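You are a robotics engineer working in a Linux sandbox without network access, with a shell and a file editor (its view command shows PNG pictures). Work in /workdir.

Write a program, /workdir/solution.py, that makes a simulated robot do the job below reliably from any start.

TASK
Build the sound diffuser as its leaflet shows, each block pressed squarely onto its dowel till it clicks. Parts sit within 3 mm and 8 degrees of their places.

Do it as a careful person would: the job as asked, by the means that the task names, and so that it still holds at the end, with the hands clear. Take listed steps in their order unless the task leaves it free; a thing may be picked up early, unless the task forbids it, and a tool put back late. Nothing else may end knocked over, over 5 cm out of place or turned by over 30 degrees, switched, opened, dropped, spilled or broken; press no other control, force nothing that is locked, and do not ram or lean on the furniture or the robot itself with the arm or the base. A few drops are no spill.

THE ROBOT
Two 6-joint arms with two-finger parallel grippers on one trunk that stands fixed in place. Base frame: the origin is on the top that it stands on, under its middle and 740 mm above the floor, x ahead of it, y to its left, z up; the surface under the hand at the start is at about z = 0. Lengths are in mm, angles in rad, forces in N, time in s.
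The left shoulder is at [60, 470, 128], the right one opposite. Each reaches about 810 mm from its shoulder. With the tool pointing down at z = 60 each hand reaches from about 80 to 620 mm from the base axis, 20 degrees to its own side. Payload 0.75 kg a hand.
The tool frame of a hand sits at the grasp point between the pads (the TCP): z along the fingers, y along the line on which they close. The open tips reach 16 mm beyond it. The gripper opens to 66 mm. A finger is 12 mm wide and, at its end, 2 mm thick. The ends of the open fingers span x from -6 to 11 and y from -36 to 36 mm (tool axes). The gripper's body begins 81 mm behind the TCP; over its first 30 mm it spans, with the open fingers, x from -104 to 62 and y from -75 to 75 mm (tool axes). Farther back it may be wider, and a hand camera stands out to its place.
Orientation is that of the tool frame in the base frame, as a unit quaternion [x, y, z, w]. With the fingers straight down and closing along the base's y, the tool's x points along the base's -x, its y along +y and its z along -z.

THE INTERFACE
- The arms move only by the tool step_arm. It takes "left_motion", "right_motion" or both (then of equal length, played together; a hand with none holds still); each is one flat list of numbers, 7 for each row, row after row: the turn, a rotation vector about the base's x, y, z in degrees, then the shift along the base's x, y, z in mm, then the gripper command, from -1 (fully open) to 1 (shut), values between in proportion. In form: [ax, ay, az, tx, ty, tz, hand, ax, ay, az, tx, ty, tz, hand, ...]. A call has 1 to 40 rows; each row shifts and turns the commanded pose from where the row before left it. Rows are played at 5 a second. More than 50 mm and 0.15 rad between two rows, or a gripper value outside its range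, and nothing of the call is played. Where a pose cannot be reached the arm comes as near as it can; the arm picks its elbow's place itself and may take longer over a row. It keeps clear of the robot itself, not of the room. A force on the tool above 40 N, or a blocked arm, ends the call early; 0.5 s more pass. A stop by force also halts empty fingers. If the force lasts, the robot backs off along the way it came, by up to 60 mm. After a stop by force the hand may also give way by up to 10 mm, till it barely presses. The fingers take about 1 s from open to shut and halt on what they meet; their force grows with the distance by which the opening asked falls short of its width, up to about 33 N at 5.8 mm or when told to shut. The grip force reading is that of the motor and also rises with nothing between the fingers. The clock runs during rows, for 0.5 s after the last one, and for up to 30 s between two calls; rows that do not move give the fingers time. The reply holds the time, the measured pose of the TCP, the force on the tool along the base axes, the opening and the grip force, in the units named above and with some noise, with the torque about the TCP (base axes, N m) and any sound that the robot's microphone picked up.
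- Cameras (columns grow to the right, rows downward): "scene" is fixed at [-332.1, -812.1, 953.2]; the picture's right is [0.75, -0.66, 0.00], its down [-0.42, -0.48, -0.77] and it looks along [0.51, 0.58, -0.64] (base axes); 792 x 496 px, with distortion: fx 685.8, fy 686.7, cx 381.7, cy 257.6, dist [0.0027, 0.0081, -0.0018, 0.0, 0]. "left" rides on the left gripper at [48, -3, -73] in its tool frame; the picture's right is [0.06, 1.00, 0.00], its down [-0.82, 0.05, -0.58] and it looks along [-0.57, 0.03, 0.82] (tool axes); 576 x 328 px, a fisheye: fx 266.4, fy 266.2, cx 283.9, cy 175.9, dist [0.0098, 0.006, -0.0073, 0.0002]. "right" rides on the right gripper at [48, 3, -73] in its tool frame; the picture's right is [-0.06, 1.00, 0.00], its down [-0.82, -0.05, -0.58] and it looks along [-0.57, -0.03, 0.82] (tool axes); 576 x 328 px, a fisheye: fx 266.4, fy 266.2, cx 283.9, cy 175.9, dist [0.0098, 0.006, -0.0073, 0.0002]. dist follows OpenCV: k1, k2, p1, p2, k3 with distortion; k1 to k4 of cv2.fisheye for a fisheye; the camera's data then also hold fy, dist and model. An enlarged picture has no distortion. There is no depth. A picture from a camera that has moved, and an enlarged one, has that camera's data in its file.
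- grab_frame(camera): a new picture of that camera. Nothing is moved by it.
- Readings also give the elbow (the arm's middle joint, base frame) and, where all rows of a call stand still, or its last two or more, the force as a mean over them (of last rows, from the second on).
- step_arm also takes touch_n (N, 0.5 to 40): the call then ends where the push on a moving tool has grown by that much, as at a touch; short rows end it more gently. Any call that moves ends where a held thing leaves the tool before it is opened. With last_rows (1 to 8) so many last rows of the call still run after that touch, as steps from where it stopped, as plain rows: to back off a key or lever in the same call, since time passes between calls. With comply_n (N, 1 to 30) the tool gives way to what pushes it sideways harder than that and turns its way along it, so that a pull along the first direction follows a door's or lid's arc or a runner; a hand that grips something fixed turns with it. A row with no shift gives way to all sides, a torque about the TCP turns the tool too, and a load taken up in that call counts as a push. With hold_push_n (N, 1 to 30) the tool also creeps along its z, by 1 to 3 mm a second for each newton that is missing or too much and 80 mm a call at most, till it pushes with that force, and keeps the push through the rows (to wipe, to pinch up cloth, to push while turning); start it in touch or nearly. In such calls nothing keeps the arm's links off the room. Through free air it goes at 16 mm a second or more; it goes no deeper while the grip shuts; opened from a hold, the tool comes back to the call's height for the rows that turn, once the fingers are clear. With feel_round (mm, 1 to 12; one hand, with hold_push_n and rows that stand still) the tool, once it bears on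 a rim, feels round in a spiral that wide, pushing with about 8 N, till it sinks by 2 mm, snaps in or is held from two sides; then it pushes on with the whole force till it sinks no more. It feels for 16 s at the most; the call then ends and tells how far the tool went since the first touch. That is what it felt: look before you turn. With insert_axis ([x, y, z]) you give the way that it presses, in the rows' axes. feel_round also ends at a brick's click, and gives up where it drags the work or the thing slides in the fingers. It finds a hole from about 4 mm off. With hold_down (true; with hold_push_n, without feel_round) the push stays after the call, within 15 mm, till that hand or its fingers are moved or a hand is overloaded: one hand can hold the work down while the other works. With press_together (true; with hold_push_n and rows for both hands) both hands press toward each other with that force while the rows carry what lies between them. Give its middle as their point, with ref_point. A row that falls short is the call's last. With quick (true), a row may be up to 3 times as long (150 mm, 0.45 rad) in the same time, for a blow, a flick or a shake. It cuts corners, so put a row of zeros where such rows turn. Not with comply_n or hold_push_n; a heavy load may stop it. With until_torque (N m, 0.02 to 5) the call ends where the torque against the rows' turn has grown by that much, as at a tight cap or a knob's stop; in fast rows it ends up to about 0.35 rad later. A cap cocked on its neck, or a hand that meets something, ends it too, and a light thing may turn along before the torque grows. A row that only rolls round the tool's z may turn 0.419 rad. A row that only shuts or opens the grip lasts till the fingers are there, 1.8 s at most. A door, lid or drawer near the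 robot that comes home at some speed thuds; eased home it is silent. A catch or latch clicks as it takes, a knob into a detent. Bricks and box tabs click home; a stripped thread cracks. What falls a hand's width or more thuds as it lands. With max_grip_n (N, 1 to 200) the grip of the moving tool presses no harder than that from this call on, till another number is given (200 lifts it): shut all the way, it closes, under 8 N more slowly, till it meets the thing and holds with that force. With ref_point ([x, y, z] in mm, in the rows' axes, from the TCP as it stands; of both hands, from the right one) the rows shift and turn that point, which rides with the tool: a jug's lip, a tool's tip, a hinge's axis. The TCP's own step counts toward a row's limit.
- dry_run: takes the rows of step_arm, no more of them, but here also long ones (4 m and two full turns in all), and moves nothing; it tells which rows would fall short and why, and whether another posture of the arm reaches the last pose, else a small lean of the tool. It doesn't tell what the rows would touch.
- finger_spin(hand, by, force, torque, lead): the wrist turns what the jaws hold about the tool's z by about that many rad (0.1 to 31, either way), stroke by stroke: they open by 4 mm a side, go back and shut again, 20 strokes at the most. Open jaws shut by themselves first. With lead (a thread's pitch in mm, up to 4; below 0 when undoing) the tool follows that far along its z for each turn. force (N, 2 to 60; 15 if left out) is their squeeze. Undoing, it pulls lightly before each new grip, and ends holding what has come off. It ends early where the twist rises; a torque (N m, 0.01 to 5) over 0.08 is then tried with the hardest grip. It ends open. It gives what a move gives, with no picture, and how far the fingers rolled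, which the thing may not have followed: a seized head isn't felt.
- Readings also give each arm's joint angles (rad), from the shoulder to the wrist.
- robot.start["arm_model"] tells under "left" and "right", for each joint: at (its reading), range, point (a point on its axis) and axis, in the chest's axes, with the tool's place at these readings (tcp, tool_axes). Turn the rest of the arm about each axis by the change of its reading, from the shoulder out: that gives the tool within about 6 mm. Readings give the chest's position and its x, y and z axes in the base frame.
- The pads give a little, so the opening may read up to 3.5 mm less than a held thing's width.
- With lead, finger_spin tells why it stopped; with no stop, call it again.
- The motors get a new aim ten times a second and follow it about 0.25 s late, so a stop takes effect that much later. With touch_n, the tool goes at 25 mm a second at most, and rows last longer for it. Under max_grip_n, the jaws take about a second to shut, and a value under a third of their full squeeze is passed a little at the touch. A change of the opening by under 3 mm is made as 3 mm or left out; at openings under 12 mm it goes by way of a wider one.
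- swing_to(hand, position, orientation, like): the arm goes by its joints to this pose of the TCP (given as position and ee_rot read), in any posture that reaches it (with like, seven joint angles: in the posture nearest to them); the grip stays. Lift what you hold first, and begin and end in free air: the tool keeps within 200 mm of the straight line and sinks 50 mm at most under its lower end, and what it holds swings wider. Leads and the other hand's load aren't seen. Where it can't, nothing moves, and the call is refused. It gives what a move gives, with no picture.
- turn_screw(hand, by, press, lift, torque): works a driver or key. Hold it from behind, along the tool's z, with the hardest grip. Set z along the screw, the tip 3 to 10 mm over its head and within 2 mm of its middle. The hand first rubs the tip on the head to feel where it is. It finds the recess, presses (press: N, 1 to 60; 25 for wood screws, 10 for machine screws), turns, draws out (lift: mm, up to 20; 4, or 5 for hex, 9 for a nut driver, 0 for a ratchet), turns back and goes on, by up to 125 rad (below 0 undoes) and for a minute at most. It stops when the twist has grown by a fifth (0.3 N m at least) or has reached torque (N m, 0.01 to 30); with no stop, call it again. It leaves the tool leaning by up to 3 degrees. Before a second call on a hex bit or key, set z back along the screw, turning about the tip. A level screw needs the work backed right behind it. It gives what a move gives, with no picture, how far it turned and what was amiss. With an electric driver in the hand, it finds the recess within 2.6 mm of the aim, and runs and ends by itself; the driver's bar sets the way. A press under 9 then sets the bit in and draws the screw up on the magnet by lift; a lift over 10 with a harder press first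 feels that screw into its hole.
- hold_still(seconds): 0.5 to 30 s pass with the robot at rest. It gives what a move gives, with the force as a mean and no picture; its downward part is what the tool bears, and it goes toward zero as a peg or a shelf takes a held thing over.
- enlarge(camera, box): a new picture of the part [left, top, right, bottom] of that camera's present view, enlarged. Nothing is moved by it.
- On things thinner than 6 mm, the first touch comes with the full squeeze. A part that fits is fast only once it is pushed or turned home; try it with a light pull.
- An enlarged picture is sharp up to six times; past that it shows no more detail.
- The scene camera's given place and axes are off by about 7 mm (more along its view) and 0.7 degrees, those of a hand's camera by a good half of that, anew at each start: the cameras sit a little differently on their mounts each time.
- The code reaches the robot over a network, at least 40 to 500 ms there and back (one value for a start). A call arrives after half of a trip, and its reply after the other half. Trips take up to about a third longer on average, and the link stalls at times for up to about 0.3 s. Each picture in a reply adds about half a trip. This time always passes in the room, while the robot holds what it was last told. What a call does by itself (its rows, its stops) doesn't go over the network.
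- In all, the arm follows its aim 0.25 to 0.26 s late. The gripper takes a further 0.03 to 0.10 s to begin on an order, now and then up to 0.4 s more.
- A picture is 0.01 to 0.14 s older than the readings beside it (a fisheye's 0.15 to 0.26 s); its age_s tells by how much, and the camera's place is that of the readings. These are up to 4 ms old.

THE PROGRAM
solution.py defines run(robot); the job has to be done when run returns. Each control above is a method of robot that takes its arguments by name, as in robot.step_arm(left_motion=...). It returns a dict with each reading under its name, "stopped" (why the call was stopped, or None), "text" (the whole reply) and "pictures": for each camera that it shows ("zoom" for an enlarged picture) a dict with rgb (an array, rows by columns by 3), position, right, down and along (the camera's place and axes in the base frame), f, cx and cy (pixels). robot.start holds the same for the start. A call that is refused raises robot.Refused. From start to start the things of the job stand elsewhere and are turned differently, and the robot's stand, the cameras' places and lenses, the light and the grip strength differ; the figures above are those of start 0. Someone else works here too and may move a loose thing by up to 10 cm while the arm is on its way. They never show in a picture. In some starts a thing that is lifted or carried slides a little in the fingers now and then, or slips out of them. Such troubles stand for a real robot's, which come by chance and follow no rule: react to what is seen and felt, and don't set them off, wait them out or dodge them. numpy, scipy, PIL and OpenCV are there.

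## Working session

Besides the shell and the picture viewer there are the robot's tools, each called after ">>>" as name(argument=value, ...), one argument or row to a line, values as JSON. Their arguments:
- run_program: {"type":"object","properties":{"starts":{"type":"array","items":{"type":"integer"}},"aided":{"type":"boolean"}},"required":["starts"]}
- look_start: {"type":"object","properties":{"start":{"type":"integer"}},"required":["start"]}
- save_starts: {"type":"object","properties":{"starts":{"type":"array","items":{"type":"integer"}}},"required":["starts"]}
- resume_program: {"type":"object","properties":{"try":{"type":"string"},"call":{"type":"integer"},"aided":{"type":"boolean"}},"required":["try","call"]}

Start 0 reads:
time: 0.0
left_position: [323.4, 141.9, 223.0]
left_ee_rot: [0.002, 1.0, 0.009, -0.008]
left_ft_force: [0.1, 1.3, 0.5]
left_ft_torque: [0.01, -0.02, -0.02]
left_finger_gap: 66.0
left_grasp_force: 0.0
left_joint angles: [0.894, 0.227, 0.0, 1.292, 0.002, 1.646, 0.888]
left_elbow: [139.2, 371.9, 407.0]
right_position: [332.6, -114.6, 223.2]
right_ee_rot: [-0.003, 1.0, -0.009, -0.007]
right_ft_force: [0.0, 0.5, -1.0]
right_ft_torque: [0.02, 0.0, 0.0]
right_finger_gap: 66.0
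right_grasp_force: 0.1
right_joint angles: [0.916, 0.332, 0.0, 1.138, 0.002, 1.695, 0.908]
right_elbow: [153.9, -347.9, 391.8]
chest position: [-0.1, 0.0, 128.0]
chest axes: [[1.0, 0.0, 0.0], [0.0, 1.0, 0.0], [0.0, 0.0, 1.0]]
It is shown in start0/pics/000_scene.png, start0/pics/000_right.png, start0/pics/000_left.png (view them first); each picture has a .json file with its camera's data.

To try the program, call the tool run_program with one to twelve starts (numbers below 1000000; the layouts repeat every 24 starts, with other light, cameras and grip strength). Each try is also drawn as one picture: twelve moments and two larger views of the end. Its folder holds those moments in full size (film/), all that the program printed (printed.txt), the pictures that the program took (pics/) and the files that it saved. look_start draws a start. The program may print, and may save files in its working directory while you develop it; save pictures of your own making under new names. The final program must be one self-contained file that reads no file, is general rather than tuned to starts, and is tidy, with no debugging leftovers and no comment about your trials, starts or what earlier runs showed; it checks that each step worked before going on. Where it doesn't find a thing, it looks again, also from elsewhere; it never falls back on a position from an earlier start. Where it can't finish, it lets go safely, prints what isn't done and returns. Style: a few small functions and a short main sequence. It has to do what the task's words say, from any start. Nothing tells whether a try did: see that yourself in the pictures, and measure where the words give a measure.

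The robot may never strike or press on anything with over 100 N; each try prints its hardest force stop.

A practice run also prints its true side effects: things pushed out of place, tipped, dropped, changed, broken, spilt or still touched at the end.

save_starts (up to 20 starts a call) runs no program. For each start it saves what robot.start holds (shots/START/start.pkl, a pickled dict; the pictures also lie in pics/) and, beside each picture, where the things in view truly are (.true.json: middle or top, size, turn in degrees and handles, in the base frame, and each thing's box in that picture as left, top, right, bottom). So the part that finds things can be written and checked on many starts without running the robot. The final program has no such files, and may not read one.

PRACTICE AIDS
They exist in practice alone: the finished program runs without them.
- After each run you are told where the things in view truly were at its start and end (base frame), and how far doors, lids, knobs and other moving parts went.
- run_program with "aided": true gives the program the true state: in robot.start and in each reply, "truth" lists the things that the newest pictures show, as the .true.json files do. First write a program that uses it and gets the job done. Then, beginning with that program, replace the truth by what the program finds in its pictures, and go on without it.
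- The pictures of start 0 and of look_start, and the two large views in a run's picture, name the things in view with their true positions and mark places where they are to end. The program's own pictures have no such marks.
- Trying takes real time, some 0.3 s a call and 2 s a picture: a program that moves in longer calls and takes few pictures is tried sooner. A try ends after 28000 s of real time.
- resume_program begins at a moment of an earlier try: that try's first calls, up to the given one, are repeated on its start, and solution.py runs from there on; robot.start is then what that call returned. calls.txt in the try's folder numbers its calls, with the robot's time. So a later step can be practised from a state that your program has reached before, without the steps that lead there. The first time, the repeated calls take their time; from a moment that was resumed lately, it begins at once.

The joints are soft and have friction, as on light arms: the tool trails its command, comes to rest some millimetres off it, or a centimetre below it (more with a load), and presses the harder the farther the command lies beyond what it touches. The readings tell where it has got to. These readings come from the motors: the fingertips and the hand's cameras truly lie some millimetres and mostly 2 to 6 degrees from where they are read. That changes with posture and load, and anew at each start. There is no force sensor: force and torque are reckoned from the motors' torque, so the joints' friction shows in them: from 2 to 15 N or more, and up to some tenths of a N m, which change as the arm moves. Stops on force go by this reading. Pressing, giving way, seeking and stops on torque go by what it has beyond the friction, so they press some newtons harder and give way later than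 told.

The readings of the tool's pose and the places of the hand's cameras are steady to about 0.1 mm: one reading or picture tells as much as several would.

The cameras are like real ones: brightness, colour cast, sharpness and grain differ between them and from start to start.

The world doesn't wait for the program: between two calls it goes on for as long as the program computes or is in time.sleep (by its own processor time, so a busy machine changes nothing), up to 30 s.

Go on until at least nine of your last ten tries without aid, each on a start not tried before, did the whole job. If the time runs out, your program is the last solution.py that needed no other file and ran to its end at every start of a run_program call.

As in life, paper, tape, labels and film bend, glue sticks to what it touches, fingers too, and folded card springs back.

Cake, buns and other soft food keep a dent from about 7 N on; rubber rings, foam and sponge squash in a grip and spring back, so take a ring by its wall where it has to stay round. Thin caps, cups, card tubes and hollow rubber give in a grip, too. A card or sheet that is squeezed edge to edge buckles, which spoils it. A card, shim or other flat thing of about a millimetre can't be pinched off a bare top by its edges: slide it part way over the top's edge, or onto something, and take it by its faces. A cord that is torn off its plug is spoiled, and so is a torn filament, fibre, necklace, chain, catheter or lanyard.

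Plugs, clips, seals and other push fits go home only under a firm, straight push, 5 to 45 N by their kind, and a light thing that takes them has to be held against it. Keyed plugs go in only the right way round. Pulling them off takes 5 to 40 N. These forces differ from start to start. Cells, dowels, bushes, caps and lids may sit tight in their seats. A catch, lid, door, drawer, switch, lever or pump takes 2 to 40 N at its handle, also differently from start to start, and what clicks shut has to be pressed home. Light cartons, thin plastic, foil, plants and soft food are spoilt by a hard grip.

```bash
cd /workdir; ls -laR . | head -50; cat start0/pics/*.json; nproc; free -g; python3 -c "import cv2, scipy, numpy; print(cv2.__version__, scipy.__version__, numpy.__version__)"
```

```text
.:
total 16
drwxr-xr-x  4 agent agent 4096 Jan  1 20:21 .
drwxr-xr-x 22 root  root  4096 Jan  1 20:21 ..
drwxr-xr-x  2 agent agent 4096 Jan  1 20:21 pics
drwxr-xr-x  3 agent agent 4096 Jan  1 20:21 start0

./pics:
total 8
drwxr-xr-x 2 agent agent 4096 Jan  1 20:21 .
drwxr-xr-x 4 agent agent 4096 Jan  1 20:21 ..

./start0:
total 12
drwxr-xr-x 3 agent agent 4096 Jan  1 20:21 .
drwxr-xr-x 4 agent agent 4096 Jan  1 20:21 ..
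drwxr-xr-x 2 agent agent 4096 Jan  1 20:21 pics

./start0/pics:
total 1188
drwxr-xr-x 2 agent agent   4096 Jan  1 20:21 .
drwxr-xr-x 3 agent agent   4096 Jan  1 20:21 ..
-rw-r--r-- 1 agent agent    269 Jan  1  1970 000_left.json
-rw-r--r-- 1 agent agent 262915 Jan  1  1970 000_left.png
-rw-r--r-- 1 agent agent    270 Jan  1  1970 000_right.json
-rw-r--r-- 1 agent agent 259743 Jan  1  1970 000_right.png
-rw-r--r-- 1 agent agent    268 Jan  1  1970 000_scene.json
-rw-r--r-- 1 agent agent 666321 Jan  1  1970 000_scene.png
{"position": [278.1, 137.1, 296.9], "right": [-0.0566, 0.9982, 0.0176], "down": [0.8251, 0.0368, 0.5637], "along": [0.562, 0.0464, -0.8258], "f": 266.4, "cx": 283.9, "cy": 175.9, "fy": 266.2, "dist": [0.0098, 0.006, -0.0073, 0.0002], "model": "fisheye", "age_s": 0.174}{"position": [285.1, -110.0, 297.8], "right": [0.0507, 0.9986, -0.0175], "down": [0.8245, -0.032, 0.5648], "along": [0.5635, -0.0431, -0.825], "f": 266.4, "cx": 283.9, "cy": 175.9, "fy": 266.2, "dist": [0.0098, 0.006, -0.0073, 0.0002], "model": "fisheye", "age_s": 0.19}{"position": [-332.1, -812.1, 953.2], "right": [0.7504, -0.661, 0.0], "down": [-0.42, -0.4768, -0.7722], "along": [0.5104, 0.5794, -0.6354], "f": 685.8, "cx": 381.7, "cy": 257.6, "fy": 686.7, "dist": [0.0027, 0.0081, -0.0018, 0.0, 0], "model": "radial", "age_s": 0.09}2
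               total        used        free      shared  buff/cache   available
Mem:               3           0           3           0           0           3
Swap:              0           0           0
4.12.0 1.16.1 2.3.5
```

View /workdir/start0/pics/000_scene.png

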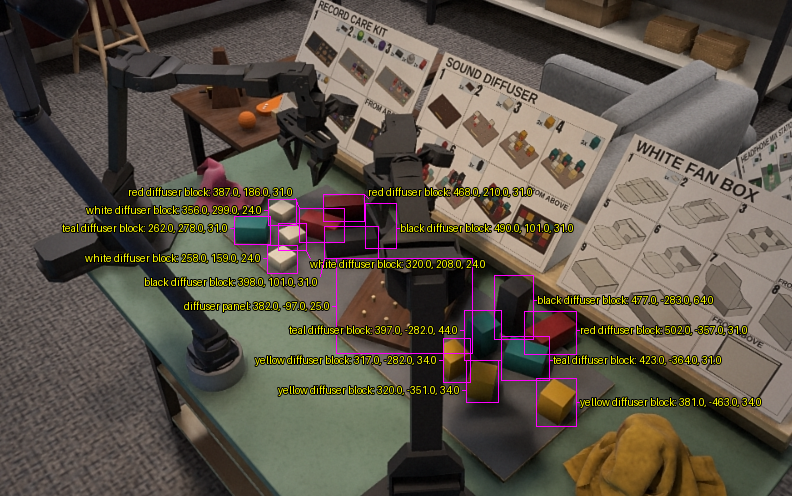

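View /workdir/start0/pics/000_right.png

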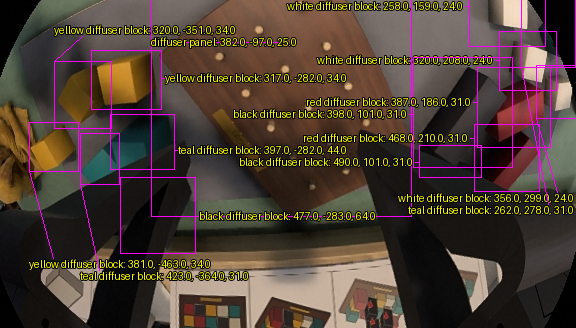

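View /workdir/start0/pics/000_left.png

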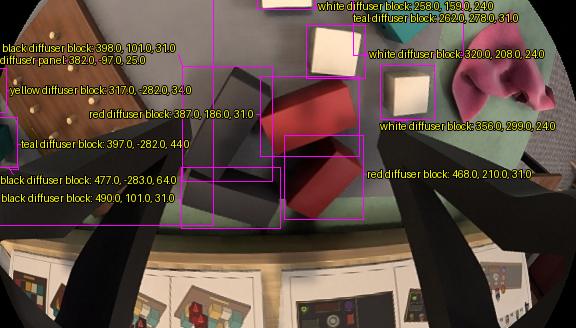

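>>> save_starts(
  starts=[0,1,2,3,4,5,6,7,8,9,10,11],
)

```text
shots/0: start.pkl, pics/000_scene.true.json, pics/000_right.true.json, pics/000_left.true.json
shots/1: start.pkl, pics/000_scene.true.json, pics/000_right.true.json, pics/000_left.true.json
shots/2: start.pkl, pics/000_scene.true.json, pics/000_right.true.json, pics/000_left.true.json
shots/3: start.pkl, pics/000_scene.true.json, pics/000_right.true.json, pics/000_left.true.json
shots/4: start.pkl, pics/000_scene.true.json, pics/000_right.true.json, pics/000_left.true.json
shots/5: start.pkl, pics/000_scene.true.json, pics/000_right.true.json, pics/000_left.true.json
shots/6: start.pkl, pics/000_scene.true.json, pics/000_right.true.json, pics/000_left.true.json
shots/7: start.pkl, pics/000_scene.true.json, pics/000_right.true.json, pics/000_left.true.json
shots/8: start.pkl, pics/000_scene.true.json, pics/000_right.true.json, pics/000_left.true.json
shots/9: start.pkl, pics/000_scene.true.json, pics/000_right.true.json, pics/000_left.true.json
shots/10: start.pkl, pics/000_scene.true.json, pics/000_right.true.json, pics/000_left.true.json
shots/11: start.pkl, pics/000_scene.true.json, pics/000_right.true.json, pics/000_left.true.json
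```

```bash
cd /workdir; ls -R shots | head -40; cat shots/0/pics/*scene*.true.json
```

```text
shots:
0
1
10
11
2
3
4
5
6
7
8
9

shots/0:
pics
start.pkl

shots/0/pics:
000_left.json
000_left.png
000_left.true.json
000_right.json
000_right.png
000_right.true.json
000_scene.json
000_scene.png
000_scene.true.json

shots/1:
pics
start.pkl

shots/1/pics:
000_left.json
000_left.png
000_left.true.json
000_right.json
000_right.png
000_right.true.json
{"time_s": 0.0, "things": [{"name": "diffuser panel", "centre": [382.0, -97.0, 25.0], "size": [270.0, 190.0, 31.0], "yaw": 26.0, "tilt": 0, "foot_top_z": [9.0, 40.0], "box": [336, 258, 472, 353]}, {"name": "red diffuser block", "centre": [468.0, 210.0, 31.0], "size": [44.0, 44.0, 90.0], "yaw": 140.0, "tilt": 90, "foot_top_z": [9.0, 53.0], "box": [323, 194, 364, 221]}, {"name": "yellow diffuser block", "centre": [320.0, -351.0, 34.0], "size": [44.0, 44.0, 50.0], "yaw": 121.0, "tilt": 0, "foot_top_z": [9.0, 59.0], "box": [466, 360, 498, 402]}, {"name": "black diffuser block", "centre": [490.0, 101.0, 31.0], "size": [44.0, 44.0, 110.0], "yaw": 44.0, "tilt": 90, "foot_top_z": [9.0, 53.0], "box": [365, 203, 396, 248]}, {"name": "white diffuser block", "centre": [258.0, 159.0, 24.0], "size": [44.0, 44.0, 30.0], "yaw": 94.0, "tilt": 0, "foot_top_z": [9.0, 39.0], "box": [267, 245, 297, 273]}, {"name": "teal diffuser block", "centre": [397.0, -282.0, 44.0], "size": [44.0, 44.0, 70.0], "yaw": -99.0, "tilt": 0, "foot_top_z": [9.0, 79.0], "box": [464, 310, 501, 360]}, {"name": "white diffuser block", "centre": [356.0, 299.0, 24.0], "size": [44.0, 44.0, 30.0], "yaw": 11.0, "tilt": 0, "foot_top_z": [9.0, 39.0], "box": [268, 199, 296, 225]}, {"name": "black diffuser block", "centre": [477.0, -283.0, 64.0], "size": [44.0, 44.0, 110.0], "yaw": -88.0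, "tilt": 0, "foot_top_z": [9.0, 119.0], "box": [494, 275, 533, 339]}, {"name": "teal diffuser block", "centre": [262.0, 278.0, 31.0], "size": [44.0, 44.0, 70.0], "yaw": 130.0, "tilt": 90, "foot_top_z": [9.0, 53.0], "box": [234, 216, 270, 244]}, {"name": "red diffuser block", "centre": [502.0, -357.0, 31.0], "size": [44.0, 44.0, 90.0], "yaw": -3.0, "tilt": 90, "foot_top_z": [9.0, 53.0], "box": [524, 311, 576, 354]}, {"name": "yellow diffuser block", "centre": [381.0, -463.0, 34.0], "size": [44.0, 44.0, 50.0], "yaw": 97.0, "tilt": 0, "foot_top_z": [9.0, 59.0], "box": [536, 378, 576, 426]}, {"name": "teal diffuser block", "centre": [423.0, -364.0, 31.0], "size": [44.0, 44.0, 70.0], "yaw": 106.0, "tilt": 90, "foot_top_z": [9.0, 53.0], "box": [501, 336, 549, 380]}, {"name": "white diffuser block", "centre": [320.0, 208.0, 24.0], "size": [44.0, 44.0, 30.0], "yaw": -92.0, "tilt": 0, "foot_top_z": [9.0, 39.0], "box": [278, 223, 306, 250]}, {"name": "yellow diffuser block", "centre": [317.0, -282.0, 34.0], "size": [44.0, 44.0, 50.0], "yaw": -97.0, "tilt": 0, "foot_top_z": [9.0, 59.0], "box": [443, 338, 470, 382]}, {"name": "black diffuser block", "centre": [398.0, 101.0, 31.0], "size": [44.0, 44.0, 110.0], "yaw": 140.0, "tilt": 90, "foot_top_z": [9.0, 53.0], "box": [324, 226, 378, 258]}, {"name": "red diffuser block", "centre": [387.0, 186.0, 31.0], "size": [44.0, 44.0, 90.0], "yaw": -58.0, "tilt": 90, "foot_top_z": [9.0, 53.0], "box": [299, 208, 344, 242]}]}
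```

>>> save_starts(
  starts=[12,13,14,15,16,17,18,19,20,21,22,23],
)

```text
shots/12: start.pkl, pics/000_scene.true.json, pics/000_right.true.json, pics/000_left.true.json
shots/13: start.pkl, pics/000_scene.true.json, pics/000_right.true.json, pics/000_left.true.json
shots/14: start.pkl, pics/000_scene.true.json, pics/000_right.true.json, pics/000_left.true.json
shots/15: start.pkl, pics/000_scene.true.json, pics/000_right.true.json, pics/000_left.true.json
shots/16: start.pkl, pics/000_scene.true.json, pics/000_right.true.json, pics/000_left.true.json
shots/17: start.pkl, pics/000_scene.true.json, pics/000_right.true.json, pics/000_left.true.json
shots/18: start.pkl, pics/000_scene.true.json, pics/000_right.true.json, pics/000_left.true.json
shots/19: start.pkl, pics/000_scene.true.json, pics/000_right.true.json, pics/000_left.true.json
shots/20: start.pkl, pics/000_scene.true.json, pics/000_right.true.json, pics/000_left.true.json
shots/21: start.pkl, pics/000_scene.true.json, pics/000_right.true.json, pics/000_left.true.json
shots/22: start.pkl, pics/000_scene.true.json, pics/000_right.true.json, pics/000_left.true.json
shots/23: start.pkl, pics/000_scene.true.json, pics/000_right.true.json, pics/000_left.true.json
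```

```bash
cd /workdir; cat > show.py <<'E'
import pickle,sys,json,numpy as np
d=pickle.load(open('shots/0/start.pkl','rb'))
def sh(x,ind=0):
    if isinstance(x,dict):
        for k,v in x.items():
            if isinstance(v,dict): print(' '*ind+k+':'); sh(v,ind+2)
            elif isinstance(v,np.ndarray) and v.size>20: print(' '*ind+k,v.shape)
            else: print(' '*ind+k,v)
sh(d)
E
python3 show.py
python3 -c "
import cv2,numpy as np
for a in range(0,12,4):
  im=[cv2.imread(f'shots/{i}/pics/000_scene.png') for i in range(a,a+4)]
  cv2.imwrite(f'/tmp/m{a}.png',np.vstack([np.hstack(im[:2]),np.hstack(im[2:])]))
"
```

```text
stopped None
text time: 0.0
left_position: [323.4, 141.9, 223.0]
left_ee_rot: [0.002, 1.0, 0.009, -0.008]
left_ft_force: [0.1, 1.3, 0.5]
left_ft_torque: [0.01, -0.02, -0.02]
left_finger_gap: 66.0
left_grasp_force: 0.0
left_joint angles: [0.894, 0.227, 0.0, 1.292, 0.002, 1.646, 0.888]
left_elbow: [139.2, 371.9, 407.0]
right_position: [332.6, -114.6, 223.2]
right_ee_rot: [-0.003, 1.0, -0.009, -0.007]
right_ft_force: [0.0, 0.5, -1.0]
right_ft_torque: [0.02, 0.0, 0.0]
right_finger_gap: 66.0
right_grasp_force: 0.1
right_joint angles: [0.916, 0.332, 0.0, 1.138, 0.002, 1.695, 0.908]
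right_elbow: [153.9, -347.9, 391.8]
chest position: [-0.1, 0.0, 128.0]
chest axes: [[1.0, 0.0, 0.0], [0.0, 1.0, 0.0], [0.0, 0.0, 1.0]]
time 0.0
left_position [323.4, 141.9, 223.0]
left_ee_rot [0.002, 1.0, 0.009, -0.008]
left_ft_force [0.1, 1.3, 0.5]
left_ft_torque [0.01, -0.02, -0.02]
left_finger_gap 66.0
left_grasp_force 0.0
left_joint angles [0.894, 0.227, 0.0, 1.292, 0.002, 1.646, 0.888]
left_elbow [139.2, 371.9, 407.0]
right_position [332.6, -114.6, 223.2]
right_ee_rot [-0.003, 1.0, -0.009, -0.007]
right_ft_force [0.0, 0.5, -1.0]
right_ft_torque [0.02, 0.0, 0.0]
right_finger_gap 66.0
right_grasp_force 0.1
right_joint angles [0.916, 0.332, 0.0, 1.138, 0.002, 1.695, 0.908]
right_elbow [153.9, -347.9, 391.8]
chest position [-0.1, 0.0, 128.0]
chest axes [[1.0, 0.0, 0.0], [0.0, 1.0, 0.0], [0.0, 0.0, 1.0]]
pictures:
  scene:
    position [-332.1 -812.1  953.2]
    right [ 0.7504 -0.661   0.    ]
    down [-0.42   -0.4768 -0.7722]
    along [ 0.5104  0.5794 -0.6354]
    f 685.8
    cx 381.7
    cy 257.6
    fy 686.7
    dist [ 0.0027  0.0081 -0.0018  0.      0.    ]
    model radial
    age_s 0.09
    rgb (496, 792, 3)
  right:
    position [ 285.1 -110.   297.8]
    right [ 0.0507  0.9986 -0.0175]
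    down [ 0.8245 -0.032   0.5648]
    along [ 0.5635 -0.0431 -0.825 ]
    f 266.4
    cx 283.9
    cy 175.9
    fy 266.2
    dist [ 0.0098  0.006  -0.0073  0.0002]
    model fisheye
    age_s 0.19
    rgb (328, 576, 3)
  left:
    position [278.1 137.1 296.9]
    right [-0.0566  0.9982  0.0176]
    down [0.8251 0.0368 0.5637]
    along [ 0.562   0.0464 -0.8258]
    f 266.4
    cx 283.9
    cy 175.9
    fy 266.2
    dist [ 0.0098  0.006  -0.0073  0.0002]
    model fisheye
    age_s 0.174
    rgb (328, 576, 3)
arm_model:
  left:
    at [0.89378, 0.22724, 0.0, 1.29137, 0.00157, 1.64602, 0.8889]
    range [[-3.05433, 3.05433], [-1.81514, 1.22173], [0.0, 0.0], [0.03491, 3.10669], [-3.05433, 3.05433], [-1.8326, 2.19911], [-3.05433, 3.05433]]
    point [[60.0, 470.0, -48.0], [60.0, 470.0, 0.0], [60.0, 470.0, 0.0], [138.7, 372.1, 278.9], [263.8, 216.4, 289.3], [326.4, 138.6, 294.6], [324.7, 140.3, 189.9]]
    axis [[0.0, 0.0, -1.0], [0.7795, 0.6264, 0.0], [0.0, 0.0, 0.0], [0.7795, 0.6264, 0.0], [-0.6256, 0.7784, -0.0522], [0.7795, 0.6264, -0.0015], [0.0156, -0.017, 0.9997]]
    slides [False, False, False, False, False, False, False]
    tcp [323.3, 142.0, 94.9]
    tool_axes [[-0.9999, 0.0041, 0.0149], [0.0044, 0.9998, 0.0169], [-0.0148, 0.017, -0.9997]]
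  right:
    at [0.91612, 0.33109, 0.0, 1.13761, 0.00087, 1.69471, 0.9074]
    range [[-3.05433, 3.05433], [-1.81514, 1.22173], [0.0, 0.0], [0.03491, 3.10669], [-3.05433, 3.05433], [-1.8326, 2.19911], [-3.05433, 3.05433]]
    point [[60.0, -470.0, -48.0], [60.0, -470.0, 0.0], [60.0, -470.0, 0.0], [153.7, -348.0, 264.4], [274.9, -190.1, 284.7], [335.4, -111.2, 294.9], [334.0, -113.0, 190.2]]
    axis [[0.0, 0.0, 1.0], [-0.7932, 0.609, 0.0], [0.0, 0.0, 0.0], [-0.7932, 0.609, 0.0], [0.6058, 0.7891, 0.1018], [-0.7933, 0.6089, 0.0009], [-0.0141, -0.0168, -0.9998]]
    slides [False, False, False, False, False, False, False]
    tcp [332.7, -114.6, 95.2]
    tool_axes [[-0.9999, -0.0078, 0.0134], [-0.008, 0.9998, -0.0167], [-0.0133, -0.0168, -0.9998]]
```

View /tmp/m0.png

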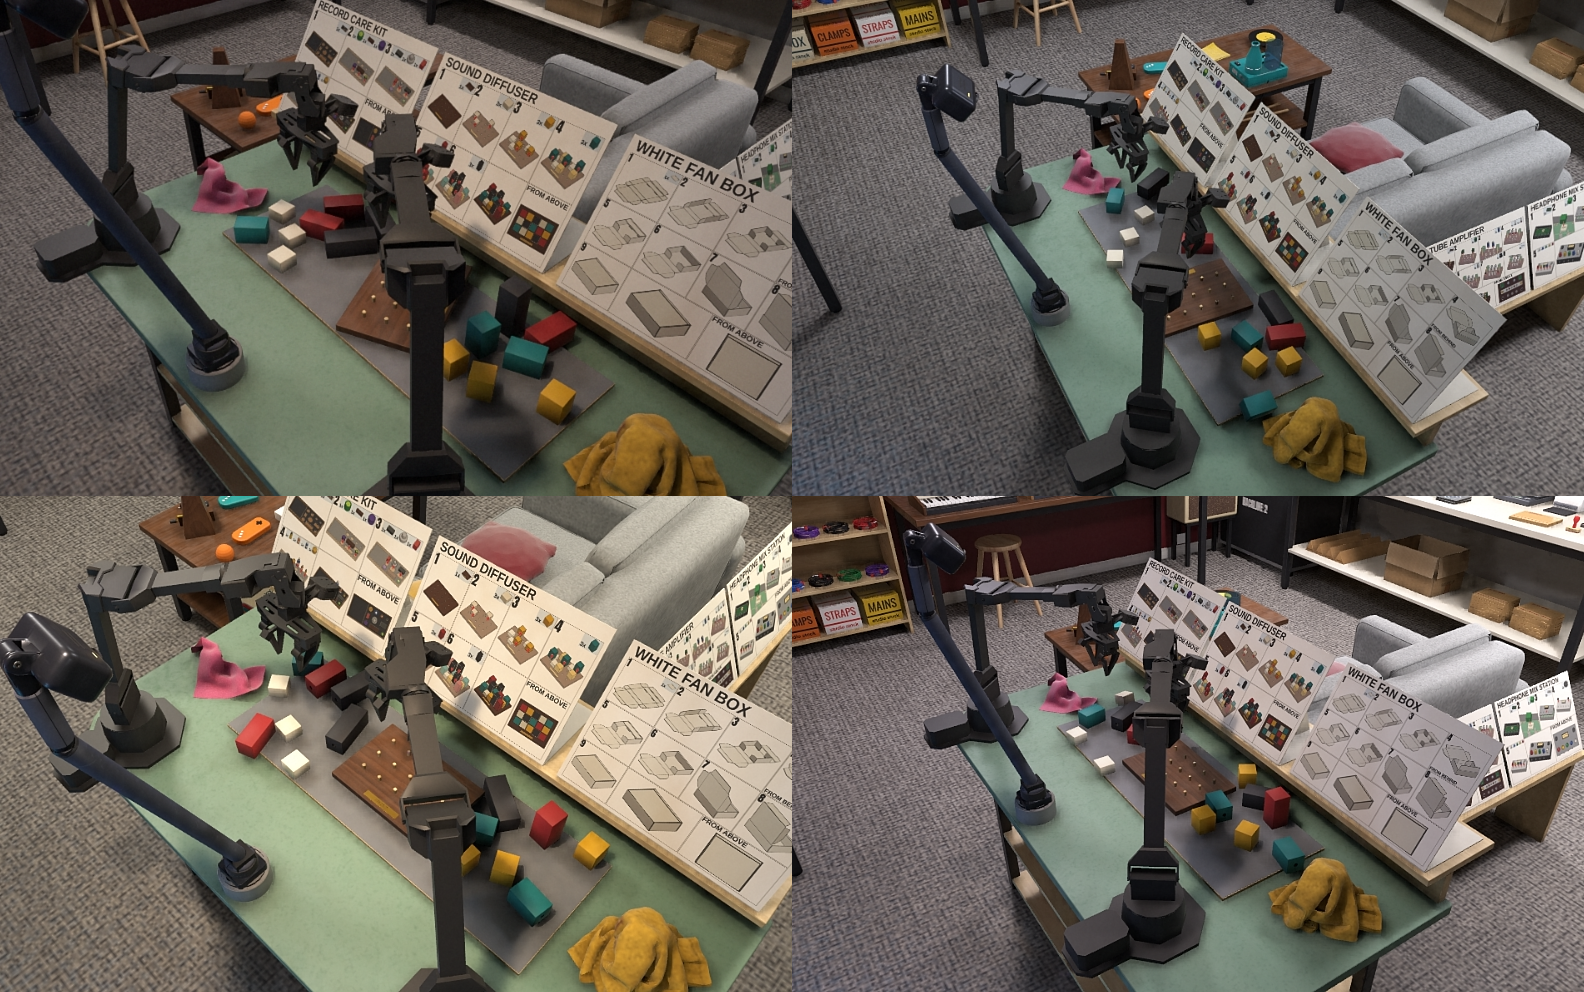

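```bash
cd /workdir; cat > tab.py <<'E'
import json,sys
for s in range(24):
    th={}
    for c in ('scene','left','right'):
        for t in json.load(open(f'shots/{s}/pics/000_{c}.true.json'))['things']:
            th[(t['name'],tuple(t['centre']))]=t
    print('start',s,len(th), 'cam',json.load(open(f'shots/{s}/pics/000_scene.json'))['position'],json.load(open(f'shots/{s}/pics/000_scene.json'))['f'])
    o=[]
    for k in sorted(th):
        t=th[k]
        o.append(f"{t['name'][:3]}({t['centre'][0]:.0f},{t['centre'][1]:.0f},{t['centre'][2]:.0f} y{t['yaw']:.0f} t{t['tilt']})")
    print('   ',' '.join(o))
E
python3 tab.py
cat > solution.py <<'E'
import numpy as np
def run(robot):
    r=robot.enlarge(camera="scene", box=[420,40,630,290])
    print(r['text']); print({k:(v.shape if k=='rgb' else v) for k,v in r['pictures']['zoom'].items()})
    r=robot.enlarge(camera="scene", box=[490,180,590,280])
    r=robot.enlarge(camera="scene", box=[420,70,540,170])
    r=robot.enlarge(camera="right", box=[130,0,400,200])
    print(r['text']); print({k:(v.shape if k=='rgb' else v) for k,v in r['pictures']['zoom'].items()})
    print(robot.start.get('truth'))
    print([m for m in dir(robot) if not m.startswith('_')])
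E
```

```text
start 0 16 cam [-332.1, -812.1, 953.2] 685.8
    bla(398,101,31 y140 t90) bla(477,-283,64 y-88 t0) bla(490,101,31 y44 t90) dif(382,-97,25 y26 t0) red(387,186,31 y-58 t90) red(468,210,31 y140 t90) red(502,-357,31 y-3 t90) tea(262,278,31 y130 t90) tea(397,-282,44 y-99 t0) tea(423,-364,31 y106 t90) whi(258,159,24 y94 t0) whi(320,208,24 y-92 t0) whi(356,299,24 y11 t0) yel(317,-282,34 y-97 t0) yel(320,-351,34 y121 t0) yel(381,-463,34 y97 t0)
start 1 16 cam [-282.6, -1178.8, 1366.2] 685.8
    bla(466,326,31 y119 t90) bla(481,112,31 y47 t90) bla(510,-292,31 y11 t90) dif(348,-138,25 y176 t0) red(455,26,31 y-26 t90) red(485,-372,31 y90 t90) red(505,224,31 y-27 t90) tea(315,-510,29 y-90 t88) tea(325,304,31 y-119 t90) tea(398,-331,31 y93 t90) whi(223,82,24 y-28 t0) whi(297,144,24 y-94 t0) whi(378,211,24 y-80 t0) yel(315,-285,34 y-97 t0) yel(370,-409,34 y-75 t0) yel(446,-442,34 y179 t0)
start 2 16 cam [-256.9, -638.5, 1208.6] 685.8
    bla(385,114,31 y13 t90) bla(467,-259,31 y-114 t90) bla(482,187,31 y3 t90) dif(375,-80,25 y-90 t0) red(230,247,31 y-166 t90) red(458,262,31 y-4 t90) red(475,-365,54 y-98 t0) tea(329,-433,31 y74 t90) tea(387,-262,31 y-59 t90) tea(462,331,31 y111 t90) whi(242,127,24 y87 t0) whi(297,214,24 y-98 t0) whi(369,330,24 y127 t0) yel(315,-285,34 y-97 t0) yel(350,-358,34 y-66 t0) yel(498,-455,34 y-93 t0)
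start 3 16 cam [-447.2, -1323.9, 1104.5] 685.8
    bla(405,240,31 y21 t90) bla(475,125,64 y-81 t0) bla(495,-301,31 y46 t90) dif(375,-80,25 y-90 t0) red(395,152,31 y34 t90) red(475,-365,54 y-98 t0) red(483,221,31 y-10 t90) tea(315,300,31 y-168 t90) tea(379,-260,31 y70 t90) tea(408,-489,31 y-92 t90) whi(227,58,24 y-3 t0) whi(231,234,24 y98 t0) whi(460,357,20 y102 t14) yel(315,-285,34 y-97 t0) yel(367,-388,34 y-64 t0) yel(514,-202,34 y147 t0)
start 4 16 cam [42.5, -782.9, 681.1] 638.0
    bla(424,-99,31 y-7 t90) bla(425,474,31 y72 t90) bla(453,297,31 y-7 t90) dif(420,90,23 y93 t1) red(365,314,31 y48 t90) red(431,360,54 y-99 t0) red(441,-210,54 y-97 t0) tea(286,-260,31 y165 t90) tea(367,404,31 y70 t90) tea(442,-290,44 y-86 t0) whi(183,254,24 y118 t0) whi(247,464,24 y-41 t0) whi(280,277,24 y-125 t0) yel(280,-133,34 y-96 t0) yel(363,-291,34 y-81 t0) yel(466,-360,30 y93 t18)
start 5 16 cam [-467.2, -713.7, 978.5] 685.8
    bla(445,246,31 y79 t90) bla(478,344,64 y-88 t0) bla(490,-226,64 y-87 t0) dif(416,-57,25 y-175 t0) red(324,336,31 y-120 t90) red(415,151,31 y119 t90) red(423,-401,31 y-47 t90) tea(336,251,31 y-110 t90) tea(410,-227,44 y-98 t0) tea(505,-370,31 y-22 t90) whi(239,192,24 y166 t0) whi(248,101,24 y-6 t0) whi(508,217,24 y6 t0) yel(326,-244,34 y-99 t0) yel(342,-409,34 y112 t0) yel(358,-326,34 y-156 t0)
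start 6 16 cam [-101.7, -707.2, 1220.4] 685.8
    bla(267,363,31 y-28 t90) bla(461,415,31 y75 t90) bla(474,-204,64 y-86 t0) dif(366,-4,25 y-88 t0) red(385,171,31 y-175 t90) red(455,320,31 y-116 t90) red(496,-364,31 y-72 t90) tea(462,-288,31 y175 t90) tea(464,209,31 y108 t90) tea(501,-90,31 y-12 t90) whi(211,251,24 y162 t0) whi(308,244,24 y-76 t0) whi(368,344,24 y18 t0) yel(315,-230,34 y-70 t0) yel(377,-358,34 y-39 t0) yel(398,-288,34 y-82 t0)
start 7 16 cam [-51.9, 896.0, 1094.1] 685.8
    bla(472,-282,31 y-79 t90) bla(481,224,64 y-84 t0) bla(489,413,31 y77 t90) dif(397,11,25 y-180 t0) red(446,-393,31 y-102 t90) red(463,149,31 y167 t90) red(499,315,31 y-14 t90) tea(271,-331,31 y-46 t90) tea(405,308,44 y-96 t0) tea(460,-187,31 y-79 t90) whi(259,324,24 y-130 t0) whi(288,224,24 y95 t0) whi(338,400,24 y103 t0) yel(313,-168,34 y-172 t0) yel(364,-375,34 y107 t0) yel(410,-264,34 y-93 t0)
start 8 16 cam [-715.9, -1093.9, 1149.1] 685.8
    bla(360,150,31 y164 t90) bla(462,84,31 y104 t90) bla(475,-285,64 y-88 t0) dif(365,-109,25 y-177 t0) red(370,32,31 y-29 t90) red(479,193,31 y104 t90) red(506,-371,31 y14 t90) tea(387,-366,31 y-173 t90) tea(393,250,31 y12 t90) tea(496,-453,31 y-25 t90) whi(217,58,24 y59 t0) whi(217,135,24 y114 t0) whi(299,275,24 y43 t0) yel(323,-446,34 y-49 t0) yel(344,-273,34 y149 t0) yel(396,-498,34 y153 t0)
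start 9 16 cam [-287.7, -1178.6, 1344.3] 685.8
    bla(382,370,31 y96 t90) bla(475,175,64 y-81 t0) bla(508,-325,31 y-15 t90) dif(362,-11,25 y171 t0) red(392,-319,31 y16 t90) red(394,230,31 y153 t90) red(499,410,27 y90 t90) tea(275,334,31 y-28 t90) tea(383,-199,31 y71 t90) tea(501,-426,31 y-6 t90) whi(246,168,24 y173 t0) whi(315,175,24 y-94 t0) whi(473,263,24 y-60 t0) yel(315,-235,34 y-97 t0) yel(316,-387,34 y-162 t0) yel(414,-413,34 y72 t0)
start 10 16 cam [20.5, -514.3, 990.8] 512.1
    bla(431,286,64 y-80 t0) bla(437,-124,64 y-87 t0) bla(443,497,31 y110 t90) dif(362,65,25 y11 t0) red(347,234,31 y-1 t90) red(459,-266,31 y20 t90) red(459,378,31 y-57 t90) tea(265,-315,31 y-144 t90) tea(288,-248,31 y152 t90) tea(358,373,31 y-105 t90) whi(201,392,24 y177 t0) whi(229,308,24 y-21 t0) whi(338,488,24 y-97 t0) yel(290,-176,34 y92 t0) yel(370,-199,34 y180 t0) yel(387,-267,34 y110 t0)
start 11 16 cam [-204.3, -720.0, 695.9] 647.5
    bla(254,298,31 y-162 t90) bla(345,-464,31 y-130 t90) bla(487,288,31 y4 t90) dif(367,-87,25 y10 t0) red(405,-265,31 y-14 t90) red(452,161,31 y154 t90) red(471,352,31 y60 t90) tea(353,-371,31 y155 t90) tea(383,215,44 y-89 t0) tea(506,-242,31 y83 t90) whi(207,216,24 y-156 t0) whi(209,120,24 y-94 t0) whi(378,149,24 y-96 t0) yel(333,-279,34 y-93 t0) yel(418,-354,34 y-80 t0) yel(498,-368,34 y83 t0)
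start 12 16 cam [113.5, 758.8, 720.0] 521.5
    bla(367,239,31 y82 t90) bla(499,197,31 y47 t90) bla(508,-185,31 y15 t90) dif(375,20,25 y-90 t0) red(390,389,31 y155 t90) red(475,-350,31 y-84 t90) red(512,376,31 y-8 t90) tea(313,-388,31 y-107 t90) tea(433,203,31 y162 t90) tea(434,-163,31 y-17 t90) whi(244,197,24 y20 t0) whi(246,263,24 y4 t0) whi(279,383,24 y122 t0) yel(315,-311,34 y107 t0) yel(335,-191,34 y22 t0) yel(442,-238,34 y91 t0)
start 13 16 cam [-764.7, -1060.9, 1141.7] 685.8
    bla(463,117,31 y-18 t90) bla(473,-272,64 y-88 t0) bla(480,322,31 y52 t90) dif(372,-68,25 y-90 t0) red(350,144,31 y100 t90) red(474,-352,54 y-98 t0) red(475,241,31 y90 t90) tea(391,217,44 y-93 t0) tea(491,-451,31 y30 t90) tea(511,-10,31 y3 t90) whi(231,120,24 y-4 t0) whi(298,240,24 y-121 t0) whi(331,334,24 y146 t0) yel(316,-309,34 y115 t0) yel(401,-452,34 y-149 t0) yel(402,-333,34 y-72 t0)
start 14 16 cam [-74.5, -519.0, 921.7] 606.0
    bla(478,-179,64 y-88 t0) bla(486,432,31 y54 t90) bla(495,201,31 y-33 t90) dif(377,26,25 y-90 t0) red(397,231,54 y-86 t0) red(467,-299,31 y-108 t90) red(479,280,31 y142 t90) tea(395,-158,31 y101 t90) tea(396,311,44 y-93 t0) tea(412,-388,31 y-54 t90) whi(252,212,24 y26 t0) whi(259,340,24 y44 t0) whi(338,389,24 y-176 t0) yel(295,-358,34 y180 t0) yel(318,-179,34 y-97 t0) yel(378,-256,34 y145 t0)
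start 15 16 cam [-289.4, -732.6, 1154.0] 685.8
    bla(484,275,64 y-90 t0) bla(491,-328,31 y-106 t90) bla(503,344,28 y86 t90) dif(432,-103,25 y90 t0) red(391,-385,31 y6 t90) red(401,117,54 y-87 t0) red(483,195,54 y-101 t0) tea(286,-458,31 y-110 t90) tea(315,-370,31 y53 t90) tea(369,181,31 y171 t90) whi(244,189,24 y153 t0) whi(321,119,24 y-95 t0) whi(380,281,24 y152 t0) yel(313,-291,34 y-98 t0) yel(354,-496,34 y-166 t0) yel(465,-470,34 y118 t0)
start 16 16 cam [-581.8, -1659.9, 1297.7] 685.8
    bla(444,-178,31 y-142 t90) bla(453,215,64 y-79 t0) bla(486,285,64 y-2 t0) dif(391,21,25 y89 t0) red(380,205,31 y35 t90) red(416,293,31 y-180 t90) red(470,-274,54 y-96 t0) tea(284,380,31 y-19 t90) tea(309,-357,31 y127 t90) tea(399,-289,31 y133 t90) whi(205,309,24 y-18 t0) whi(210,204,24 y-138 t0) whi(360,412,24 y13 t0) yel(315,-227,34 y-13 t0) yel(390,-391,34 y13 t0) yel(488,-339,34 y-2 t0)
start 17 16 cam [-512.1, -1014.0, 1340.3] 685.8
    bla(479,104,31 y75 t90) bla(499,328,31 y51 t90) bla(510,-77,31 y-12 t90) dif(375,-80,25 y-90 t0) red(385,99,31 y-13 t90) red(484,-377,31 y-65 t90) red(496,196,31 y8 t90) tea(305,330,31 y116 t90) tea(330,-490,31 y-46 t90) tea(442,-280,31 y42 t90) whi(263,139,24 y1 t0) whi(281,231,24 y144 t0) whi(404,217,24 y-140 t0) yel(318,-418,34 y-136 t0) yel(344,-262,34 y176 t0) yel(447,-444,34 y178 t0)
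start 18 16 cam [-248.5, 390.7, 822.8] 611.3
    bla(455,314,31 y141 t90) bla(480,121,64 y-82 t0) bla(494,-338,31 y-55 t90) dif(355,-80,25 y129 t0) red(235,251,31 y111 t90) red(321,-355,31 y-155 t90) red(514,207,31 y-14 t90) tea(336,205,31 y-20 t90) tea(396,-288,44 y-100 t0) tea(446,-483,31 y-94 t90) whi(237,166,24 y-54 t0) whi(320,122,24 y-95 t0) whi(339,279,24 y101 t0) yel(307,-440,34 y-25 t0) yel(316,-288,34 y-98 t0) yel(400,-397,34 y-12 t0)
start 19 16 cam [-395.5, -897.2, 921.4] 685.8
    bla(467,-279,64 y-87 t0) bla(481,296,31 y-8 t90) bla(488,138,31 y-13 t90) dif(397,-17,25 y-2 t0) red(442,-187,31 y20 t90) red(456,211,54 y-99 t0) red(486,-400,31 y74 t90) tea(376,209,44 y-92 t0) tea(387,-281,44 y-98 t0) tea(489,-475,31 y-77 t90) whi(222,182,24 y168 t0) whi(296,207,24 y-91 t0) whi(325,308,24 y-145 t0) yel(314,-213,34 y-140 t0) yel(327,-356,34 y13 t0) yel(347,-477,34 y46 t0)
start 20 16 cam [-284.5, -1026.3, 1431.7] 685.8
    bla(282,335,31 y138 t90) bla(367,367,31 y133 t90) bla(479,-236,64 y-89 t0) dif(363,-72,25 y-1 t0) red(406,175,54 y-87 t0) red(493,405,28 y84 t90) red(509,-328,31 y-18 t90) tea(379,-332,31 y76 t90) tea(414,-248,31 y-17 t90) tea(488,170,31 y57 t90) whi(231,166,24 y-76 t0) whi(264,232,24 y-180 t0) whi(483,272,24 y-164 t0) yel(297,-393,34 y11 t0) yel(319,-233,34 y-98 t0) yel(404,-426,34 y52 t0)
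start 21 16 cam [-402.0, -881.4, 1441.7] 685.8
    bla(289,395,31 y120 t90) bla(401,-216,31 y-144 t90) bla(486,210,31 y-21 t90) dif(367,19,25 y-89 t0) red(363,217,31 y38 t90) red(381,323,31 y-4 t90) red(497,-298,31 y-64 t90) tea(319,-308,31 y147 t90) tea(449,373,31 y7 t90) tea(458,-385,31 y-85 t90) whi(290,223,24 y5 t0) whi(299,319,24 y69 t0) whi(384,384,24 y-82 t0) yel(324,-188,34 y123 t0) yel(498,35,34 y-1 t0) yel(505,-197,34 y26 t0)
start 22 16 cam [-298.9, -708.5, 1178.8] 685.8
    bla(425,330,31 y10 t90) bla(472,-262,64 y-88 t0) bla(502,129,31 y37 t90) dif(351,-61,25 y158 t0) red(395,148,54 y-86 t0) red(472,-342,54 y-98 t0) red(475,228,54 y-100 t0) tea(316,-337,31 y-164 t90) tea(403,259,31 y89 t90) tea(442,-469,31 y-98 t90) whi(234,134,24 y-82 t0) whi(240,237,24 y-103 t0) whi(276,321,24 y52 t0) yel(324,-246,34 y-75 t0) yel(336,-445,34 y15 t0) yel(392,-341,34 y-84 t0)
start 23 16 cam [-452.1, 1215.5, 1109.6] 685.8
    bla(422,306,31 y-81 t90) bla(503,-181,31 y-27 t90) bla(504,310,31 y3 t90) dif(375,20,25 y-90 t0) red(348,-412,30 y-90 t85) red(506,215,31 y21 t90) red(512,105,31 y8 t90) tea(323,413,31 y90 t90) tea(364,-280,31 y140 t90) tea(475,-345,44 y-87 t0) whi(235,156,24 y-55 t0) whi(237,239,24 y36 t0) whi(421,424,24 y8 t0) yel(280,-338,34 y158 t0) yel(328,-165,34 y151 t0) yel(463,-261,34 y-50 t0)
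```

>>> run_program(
  starts=[0],
  aided=true,
)

```text
start 0: the program ran to its end; ended at 1 s after 4 calls; force stops 0; side effects: none; picture: runs/003_start0/film.png
truly, at the start (base frame, mm): diffuser panel middle [382.0, -97.0, 25.0], turned 26.0 degrees; red diffuser block middle [468.0, 210.0, 31.0], turned 140.0 degrees; yellow diffuser block middle [320.0, -351.0, 34.0], turned 121.0 degrees; black diffuser block middle [490.0, 101.0, 31.0], turned 44.0 degrees; white diffuser block middle [258.0, 159.0, 24.0], turned 94.0 degrees; teal diffuser block middle [397.0, -282.0, 44.0], turned -99.0 degrees; white diffuser block middle [356.0, 299.0, 24.0], turned 11.0 degrees; black diffuser block middle [477.0, -283.0, 64.0], turned -88.0 degrees; teal diffuser block middle [262.0, 278.0, 31.0], turned 130.0 degrees; red diffuser block middle [502.0, -357.0, 31.0], turned -3.0 degrees; yellow diffuser block middle [381.0, -463.0, 34.0], turned 97.0 degrees; teal diffuser block middle [423.0, -364.0, 31.0], turned 106.0 degrees; white diffuser block middle [320.0, 208.0, 24.0], turned -92.0 degrees; yellow diffuser block middle [317.0, -282.0, 34.0], turned -97.0 degrees; black diffuser block middle [398.0, 101.0, 31.0], turned 140.0 degrees; red diffuser block middle [387.0, 186.0, 31.0], turned -58.0 degrees
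truly, at the end (base frame, mm): diffuser panel middle [382.0, -97.0, 25.0], turned 26.0 degrees; red diffuser block middle [468.0, 210.0, 31.0], turned 140.0 degrees; yellow diffuser block middle [320.0, -351.0, 34.0], turned 121.0 degrees; black diffuser block middle [490.0, 101.0, 31.0], turned 44.0 degrees; white diffuser block middle [258.0, 159.0, 24.0], turned 94.0 degrees; teal diffuser block middle [397.0, -282.0, 44.0], turned -99.0 degrees; white diffuser block middle [356.0, 299.0, 24.0], turned 11.0 degrees; black diffuser block middle [477.0, -283.0, 64.0], turned -88.0 degrees; teal diffuser block middle [262.0, 278.0, 31.0], turned 130.0 degrees; red diffuser block middle [502.0, -357.0, 31.0], turned -3.0 degrees; yellow diffuser block middle [381.0, -463.0, 34.0], turned 97.0 degrees; teal diffuser block middle [423.0, -364.0, 31.0], turned 106.0 degrees; white diffuser block middle [320.0, 208.0, 24.0], turned -92.0 degrees; yellow diffuser block middle [317.0, -282.0, 34.0], turned -97.0 degrees; black diffuser block middle [398.0, 101.0, 31.0], turned 140.0 degrees; red diffuser block middle [387.0, 186.0, 31.0], turned -58.0 degrees
0.033 ,  0.5664]), 'along': array([ 0.5651, -0.0417, -0.824 ]), 'f': 432.1, 'cx': 337.5, 'cy': 458.9, 'age_s': 0.172, 'rgb': (576, 576, 3)}
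[{'name': 'diffuser panel', 'centre': [382.0, -97.0, 25.0], 'size': [270.0, 190.0, 31.0], 'yaw': 26.0, 'tilt': 0, 'foot_top_z': [9.0, 40.0]}, {'name': 'red diffuser block', 'centre': [468.0, 210.0, 31.0], 'size': [44.0, 44.0, 90.0], 'yaw': 140.0, 'tilt': 90, 'foot_top_z': [9.0, 53.0]}, {'name': 'yellow diffuser block', 'centre': [320.0, -351.0, 34.0], 'size': [44.0, 44.0, 50.0], 'yaw': 121.0, 'tilt': 0, 'foot_top_z': [9.0, 59.0]}, {'name': 'black diffuser block', 'centre': [490.0, 101.0, 31.0], 'size': [44.0, 44.0, 110.0], 'yaw': 44.0, 'tilt': 90, 'foot_top_z': [9.0, 53.0]}, {'name': 'white diffuser block', 'centre': [258.0, 159.0, 24.0], 'size': [44.0, 44.0, 30.0], 'yaw': 94.0, 'tilt': 0, 'foot_top_z': [9.0, 39.0]}, {'name': 'teal diffuser block', 'centre': [397.0, -282.0, 44.0], 'size': [44.0, 44.0, 70.0], 'yaw': -99.0, 'tilt': 0, 'foot_top_z': [9.0, 79.0]}, {'name': 'white diffuser block', 'centre': [356.0, 299.0, 24.0], 'size': [44.0, 44.0, 30.0], 'yaw': 11.0, 'tilt': 0, 'foot_top_z': [9.0, 39.0]}, {'name': 'black diffuser block', 'centre': [477.0, -283.0, 64.0], 'size': [44.0, 44.0, 110.0], 'yaw': -88.0, 'tilt': 0, 'foot_top_z': [9.0, 119.0]}, {'name': 'teal diffuser block', 'centre': [262.0, 278.0, 31.0], 'size': [44.0, 44.0, 70.0], 'yaw': 130.0, 'tilt': 90, 'foot_top_z': [9.0, 53.0]}, {'name': 'red diffuser block', 'centre': [502.0, -357.0, 31.0], 'size': [44.0, 44.0, 90.0], 'yaw': -3.0, 'tilt': 90, 'foot_top_z': [9.0, 53.0]}, {'name': 'yellow diffuser block', 'centre': [381.0, -463.0, 34.0], 'size': [44.0, 44.0, 50.0], 'yaw': 97.0, 'tilt': 0, 'foot_top_z': [9.0, 59.0]}, {'name': 'teal diffuser block', 'centre': [423.0, -364.0, 31.0], 'size': [44.0, 44.0, 70.0], 'yaw': 106.0, 'tilt': 90, 'foot_top_z': [9.0, 53.0]}, {'name': 'white diffuser block', 'centre': [320.0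, 208.0, 24.0], 'size': [44.0, 44.0, 30.0], 'yaw': -92.0, 'tilt': 0, 'foot_top_z': [9.0, 39.0]}, {'name': 'yellow diffuser block', 'centre': [317.0, -282.0, 34.0], 'size': [44.0, 44.0, 50.0], 'yaw': -97.0, 'tilt': 0, 'foot_top_z': [9.0, 59.0]}, {'name': 'black diffuser block', 'centre': [398.0, 101.0, 31.0], 'size': [44.0, 44.0, 110.0], 'yaw': 140.0, 'tilt': 90, 'foot_top_z': [9.0, 53.0]}, {'name': 'red diffuser block', 'centre': [387.0, 186.0, 31.0], 'size': [44.0, 44.0, 90.0], 'yaw': -58.0, 'tilt': 90, 'foot_top_z': [9.0, 53.0]}]
['Refused', 'start']
```

```bash
cd /workdir; ls -R runs/003_start0; cat runs/003_start0/calls.txt; head -c 2500 runs/003_start0/printed.txt
```

```text
runs/003_start0:
calls.txt
film
film.png
pics
printed.txt
solution.py

runs/003_start0/film:
00_0s.png
01_0s.png
02_0s.png
03_0s.png
04_0s.png
05_0s.png
06_1s.png
07_1s.png
08_1s.png
09_1s.png
10_1s.png
11_1s.png

runs/003_start0/pics:
000_left.json
000_left.png
000_right.json
000_right.png
000_scene.json
000_scene.png
001_zoom.json
001_zoom.png
002_zoom.json
002_zoom.png
003_zoom.json
003_zoom.png
004_zoom.json
004_zoom.png
1 0.1 s enlarge
2 0.3 s enlarge
3 0.5 s enlarge
4 0.7 s enlarge
2.00 times; it has an f, cx and cy of its own
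{'position': array([-332.1, -812.1,  953.2]), 'right': array([ 0.7504, -0.661 ,  0.    ]), 'down': array([-0.42  , -0.4768, -0.7722]), 'along': array([ 0.5104,  0.5794, -0.6354]), 'f': 1370.1, 'cx': 109.8, 'cy': 433.1, 'age_s': 0.066, 'rgb': (498, 792, 3)}
1.62 times; it has an f, cx and cy of its own
{'position': array([ 285.4, -109.8,  297.6]), 'right': array([ 0.0508,  0.9986, -0.0157]), 'down': array([ 0.8234, -0.033 ,  0.5664]), 'along': array([ 0.5651, -0.0417, -0.824 ]), 'f': 432.1, 'cx': 337.5, 'cy': 458.9, 'age_s': 0.172, 'rgb': (576, 576, 3)}
[{'name': 'diffuser panel', 'centre': [382.0, -97.0, 25.0], 'size': [270.0, 190.0, 31.0], 'yaw': 26.0, 'tilt': 0, 'foot_top_z': [9.0, 40.0]}, {'name': 'red diffuser block', 'centre': [468.0, 210.0, 31.0], 'size': [44.0, 44.0, 90.0], 'yaw': 140.0, 'tilt': 90, 'foot_top_z': [9.0, 53.0]}, {'name': 'yellow diffuser block', 'centre': [320.0, -351.0, 34.0], 'size': [44.0, 44.0, 50.0], 'yaw': 121.0, 'tilt': 0, 'foot_top_z': [9.0, 59.0]}, {'name': 'black diffuser block', 'centre': [490.0, 101.0, 31.0], 'size': [44.0, 44.0, 110.0], 'yaw': 44.0, 'tilt': 90, 'foot_top_z': [9.0, 53.0]}, {'name': 'white diffuser block', 'centre': [258.0, 159.0, 24.0], 'size': [44.0, 44.0, 30.0], 'yaw': 94.0, 'tilt': 0, 'foot_top_z': [9.0, 39.0]}, {'name': 'teal diffuser block', 'centre': [397.0, -282.0, 44.0], 'size': [44.0, 44.0, 70.0], 'yaw': -99.0, 'tilt': 0, 'foot_top_z': [9.0, 79.0]}, {'name': 'white diffuser block', 'centre': [356.0, 299.0, 24.0], 'size': [44.0, 44.0, 30.0], 'yaw': 11.0, 'tilt': 0, 'foot_top_z': [9.0, 39.0]}, {'name': 'black diffuser block', 'centre': [477.0, -283.0, 64.0], 'size': [44.0, 44.0, 110.0], 'yaw': -88.0, 'tilt': 0, 'foot_top_z': [9.0, 119.0]}, {'name': 'teal diffuser block', 'centre': [262.0, 278.0, 31.0], 'size': [44.0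, 44.0, 70.0], 'yaw': 130.0, 'tilt': 90, 'foot_top_z': [9.0, 53.0]}, {'name': 'red diffuser block', 'centre': [502.0, -357.0, 31.0], 'size': [44.0, 44.0, 90.0], 'yaw': -3.0, 'tilt': 90, 'foot_top_z': [9.0, 53.0]}, {'name': 'yellow diffuser block', 'centre': [381.0, -463.0, 34.0], 'size': [44.0, 44.0, 50.0], 'yaw': 97.0, 'tilt': 0, 'foot_top_z': [9.0, 59.0]}, {'name': 'teal diffuser block', 'centre': [423.0, -364.0, 31.0], 'size': [44.0, 44.0, 70.0], 'yaw': 106.0, 'tilt': 90, 'foot_top_z': [9.0, 53.0]}, {'name': 'white diffuser block', 'centre': [320.0, 208.0, 24.0], 'size': [44.0, 44.0, 30.0], 'yaw': -92.0, 'tilt': 0, 'foot_top_z': [9.0, 39.0]
```

View /workdir/runs/003_start0/pics/001_zoom.png

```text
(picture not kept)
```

View /workdir/runs/003_start0/pics/002_zoom.png

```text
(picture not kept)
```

View /workdir/runs/003_start0/pics/003_zoom.png

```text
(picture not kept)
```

View /workdir/runs/003_start0/pics/004_zoom.png

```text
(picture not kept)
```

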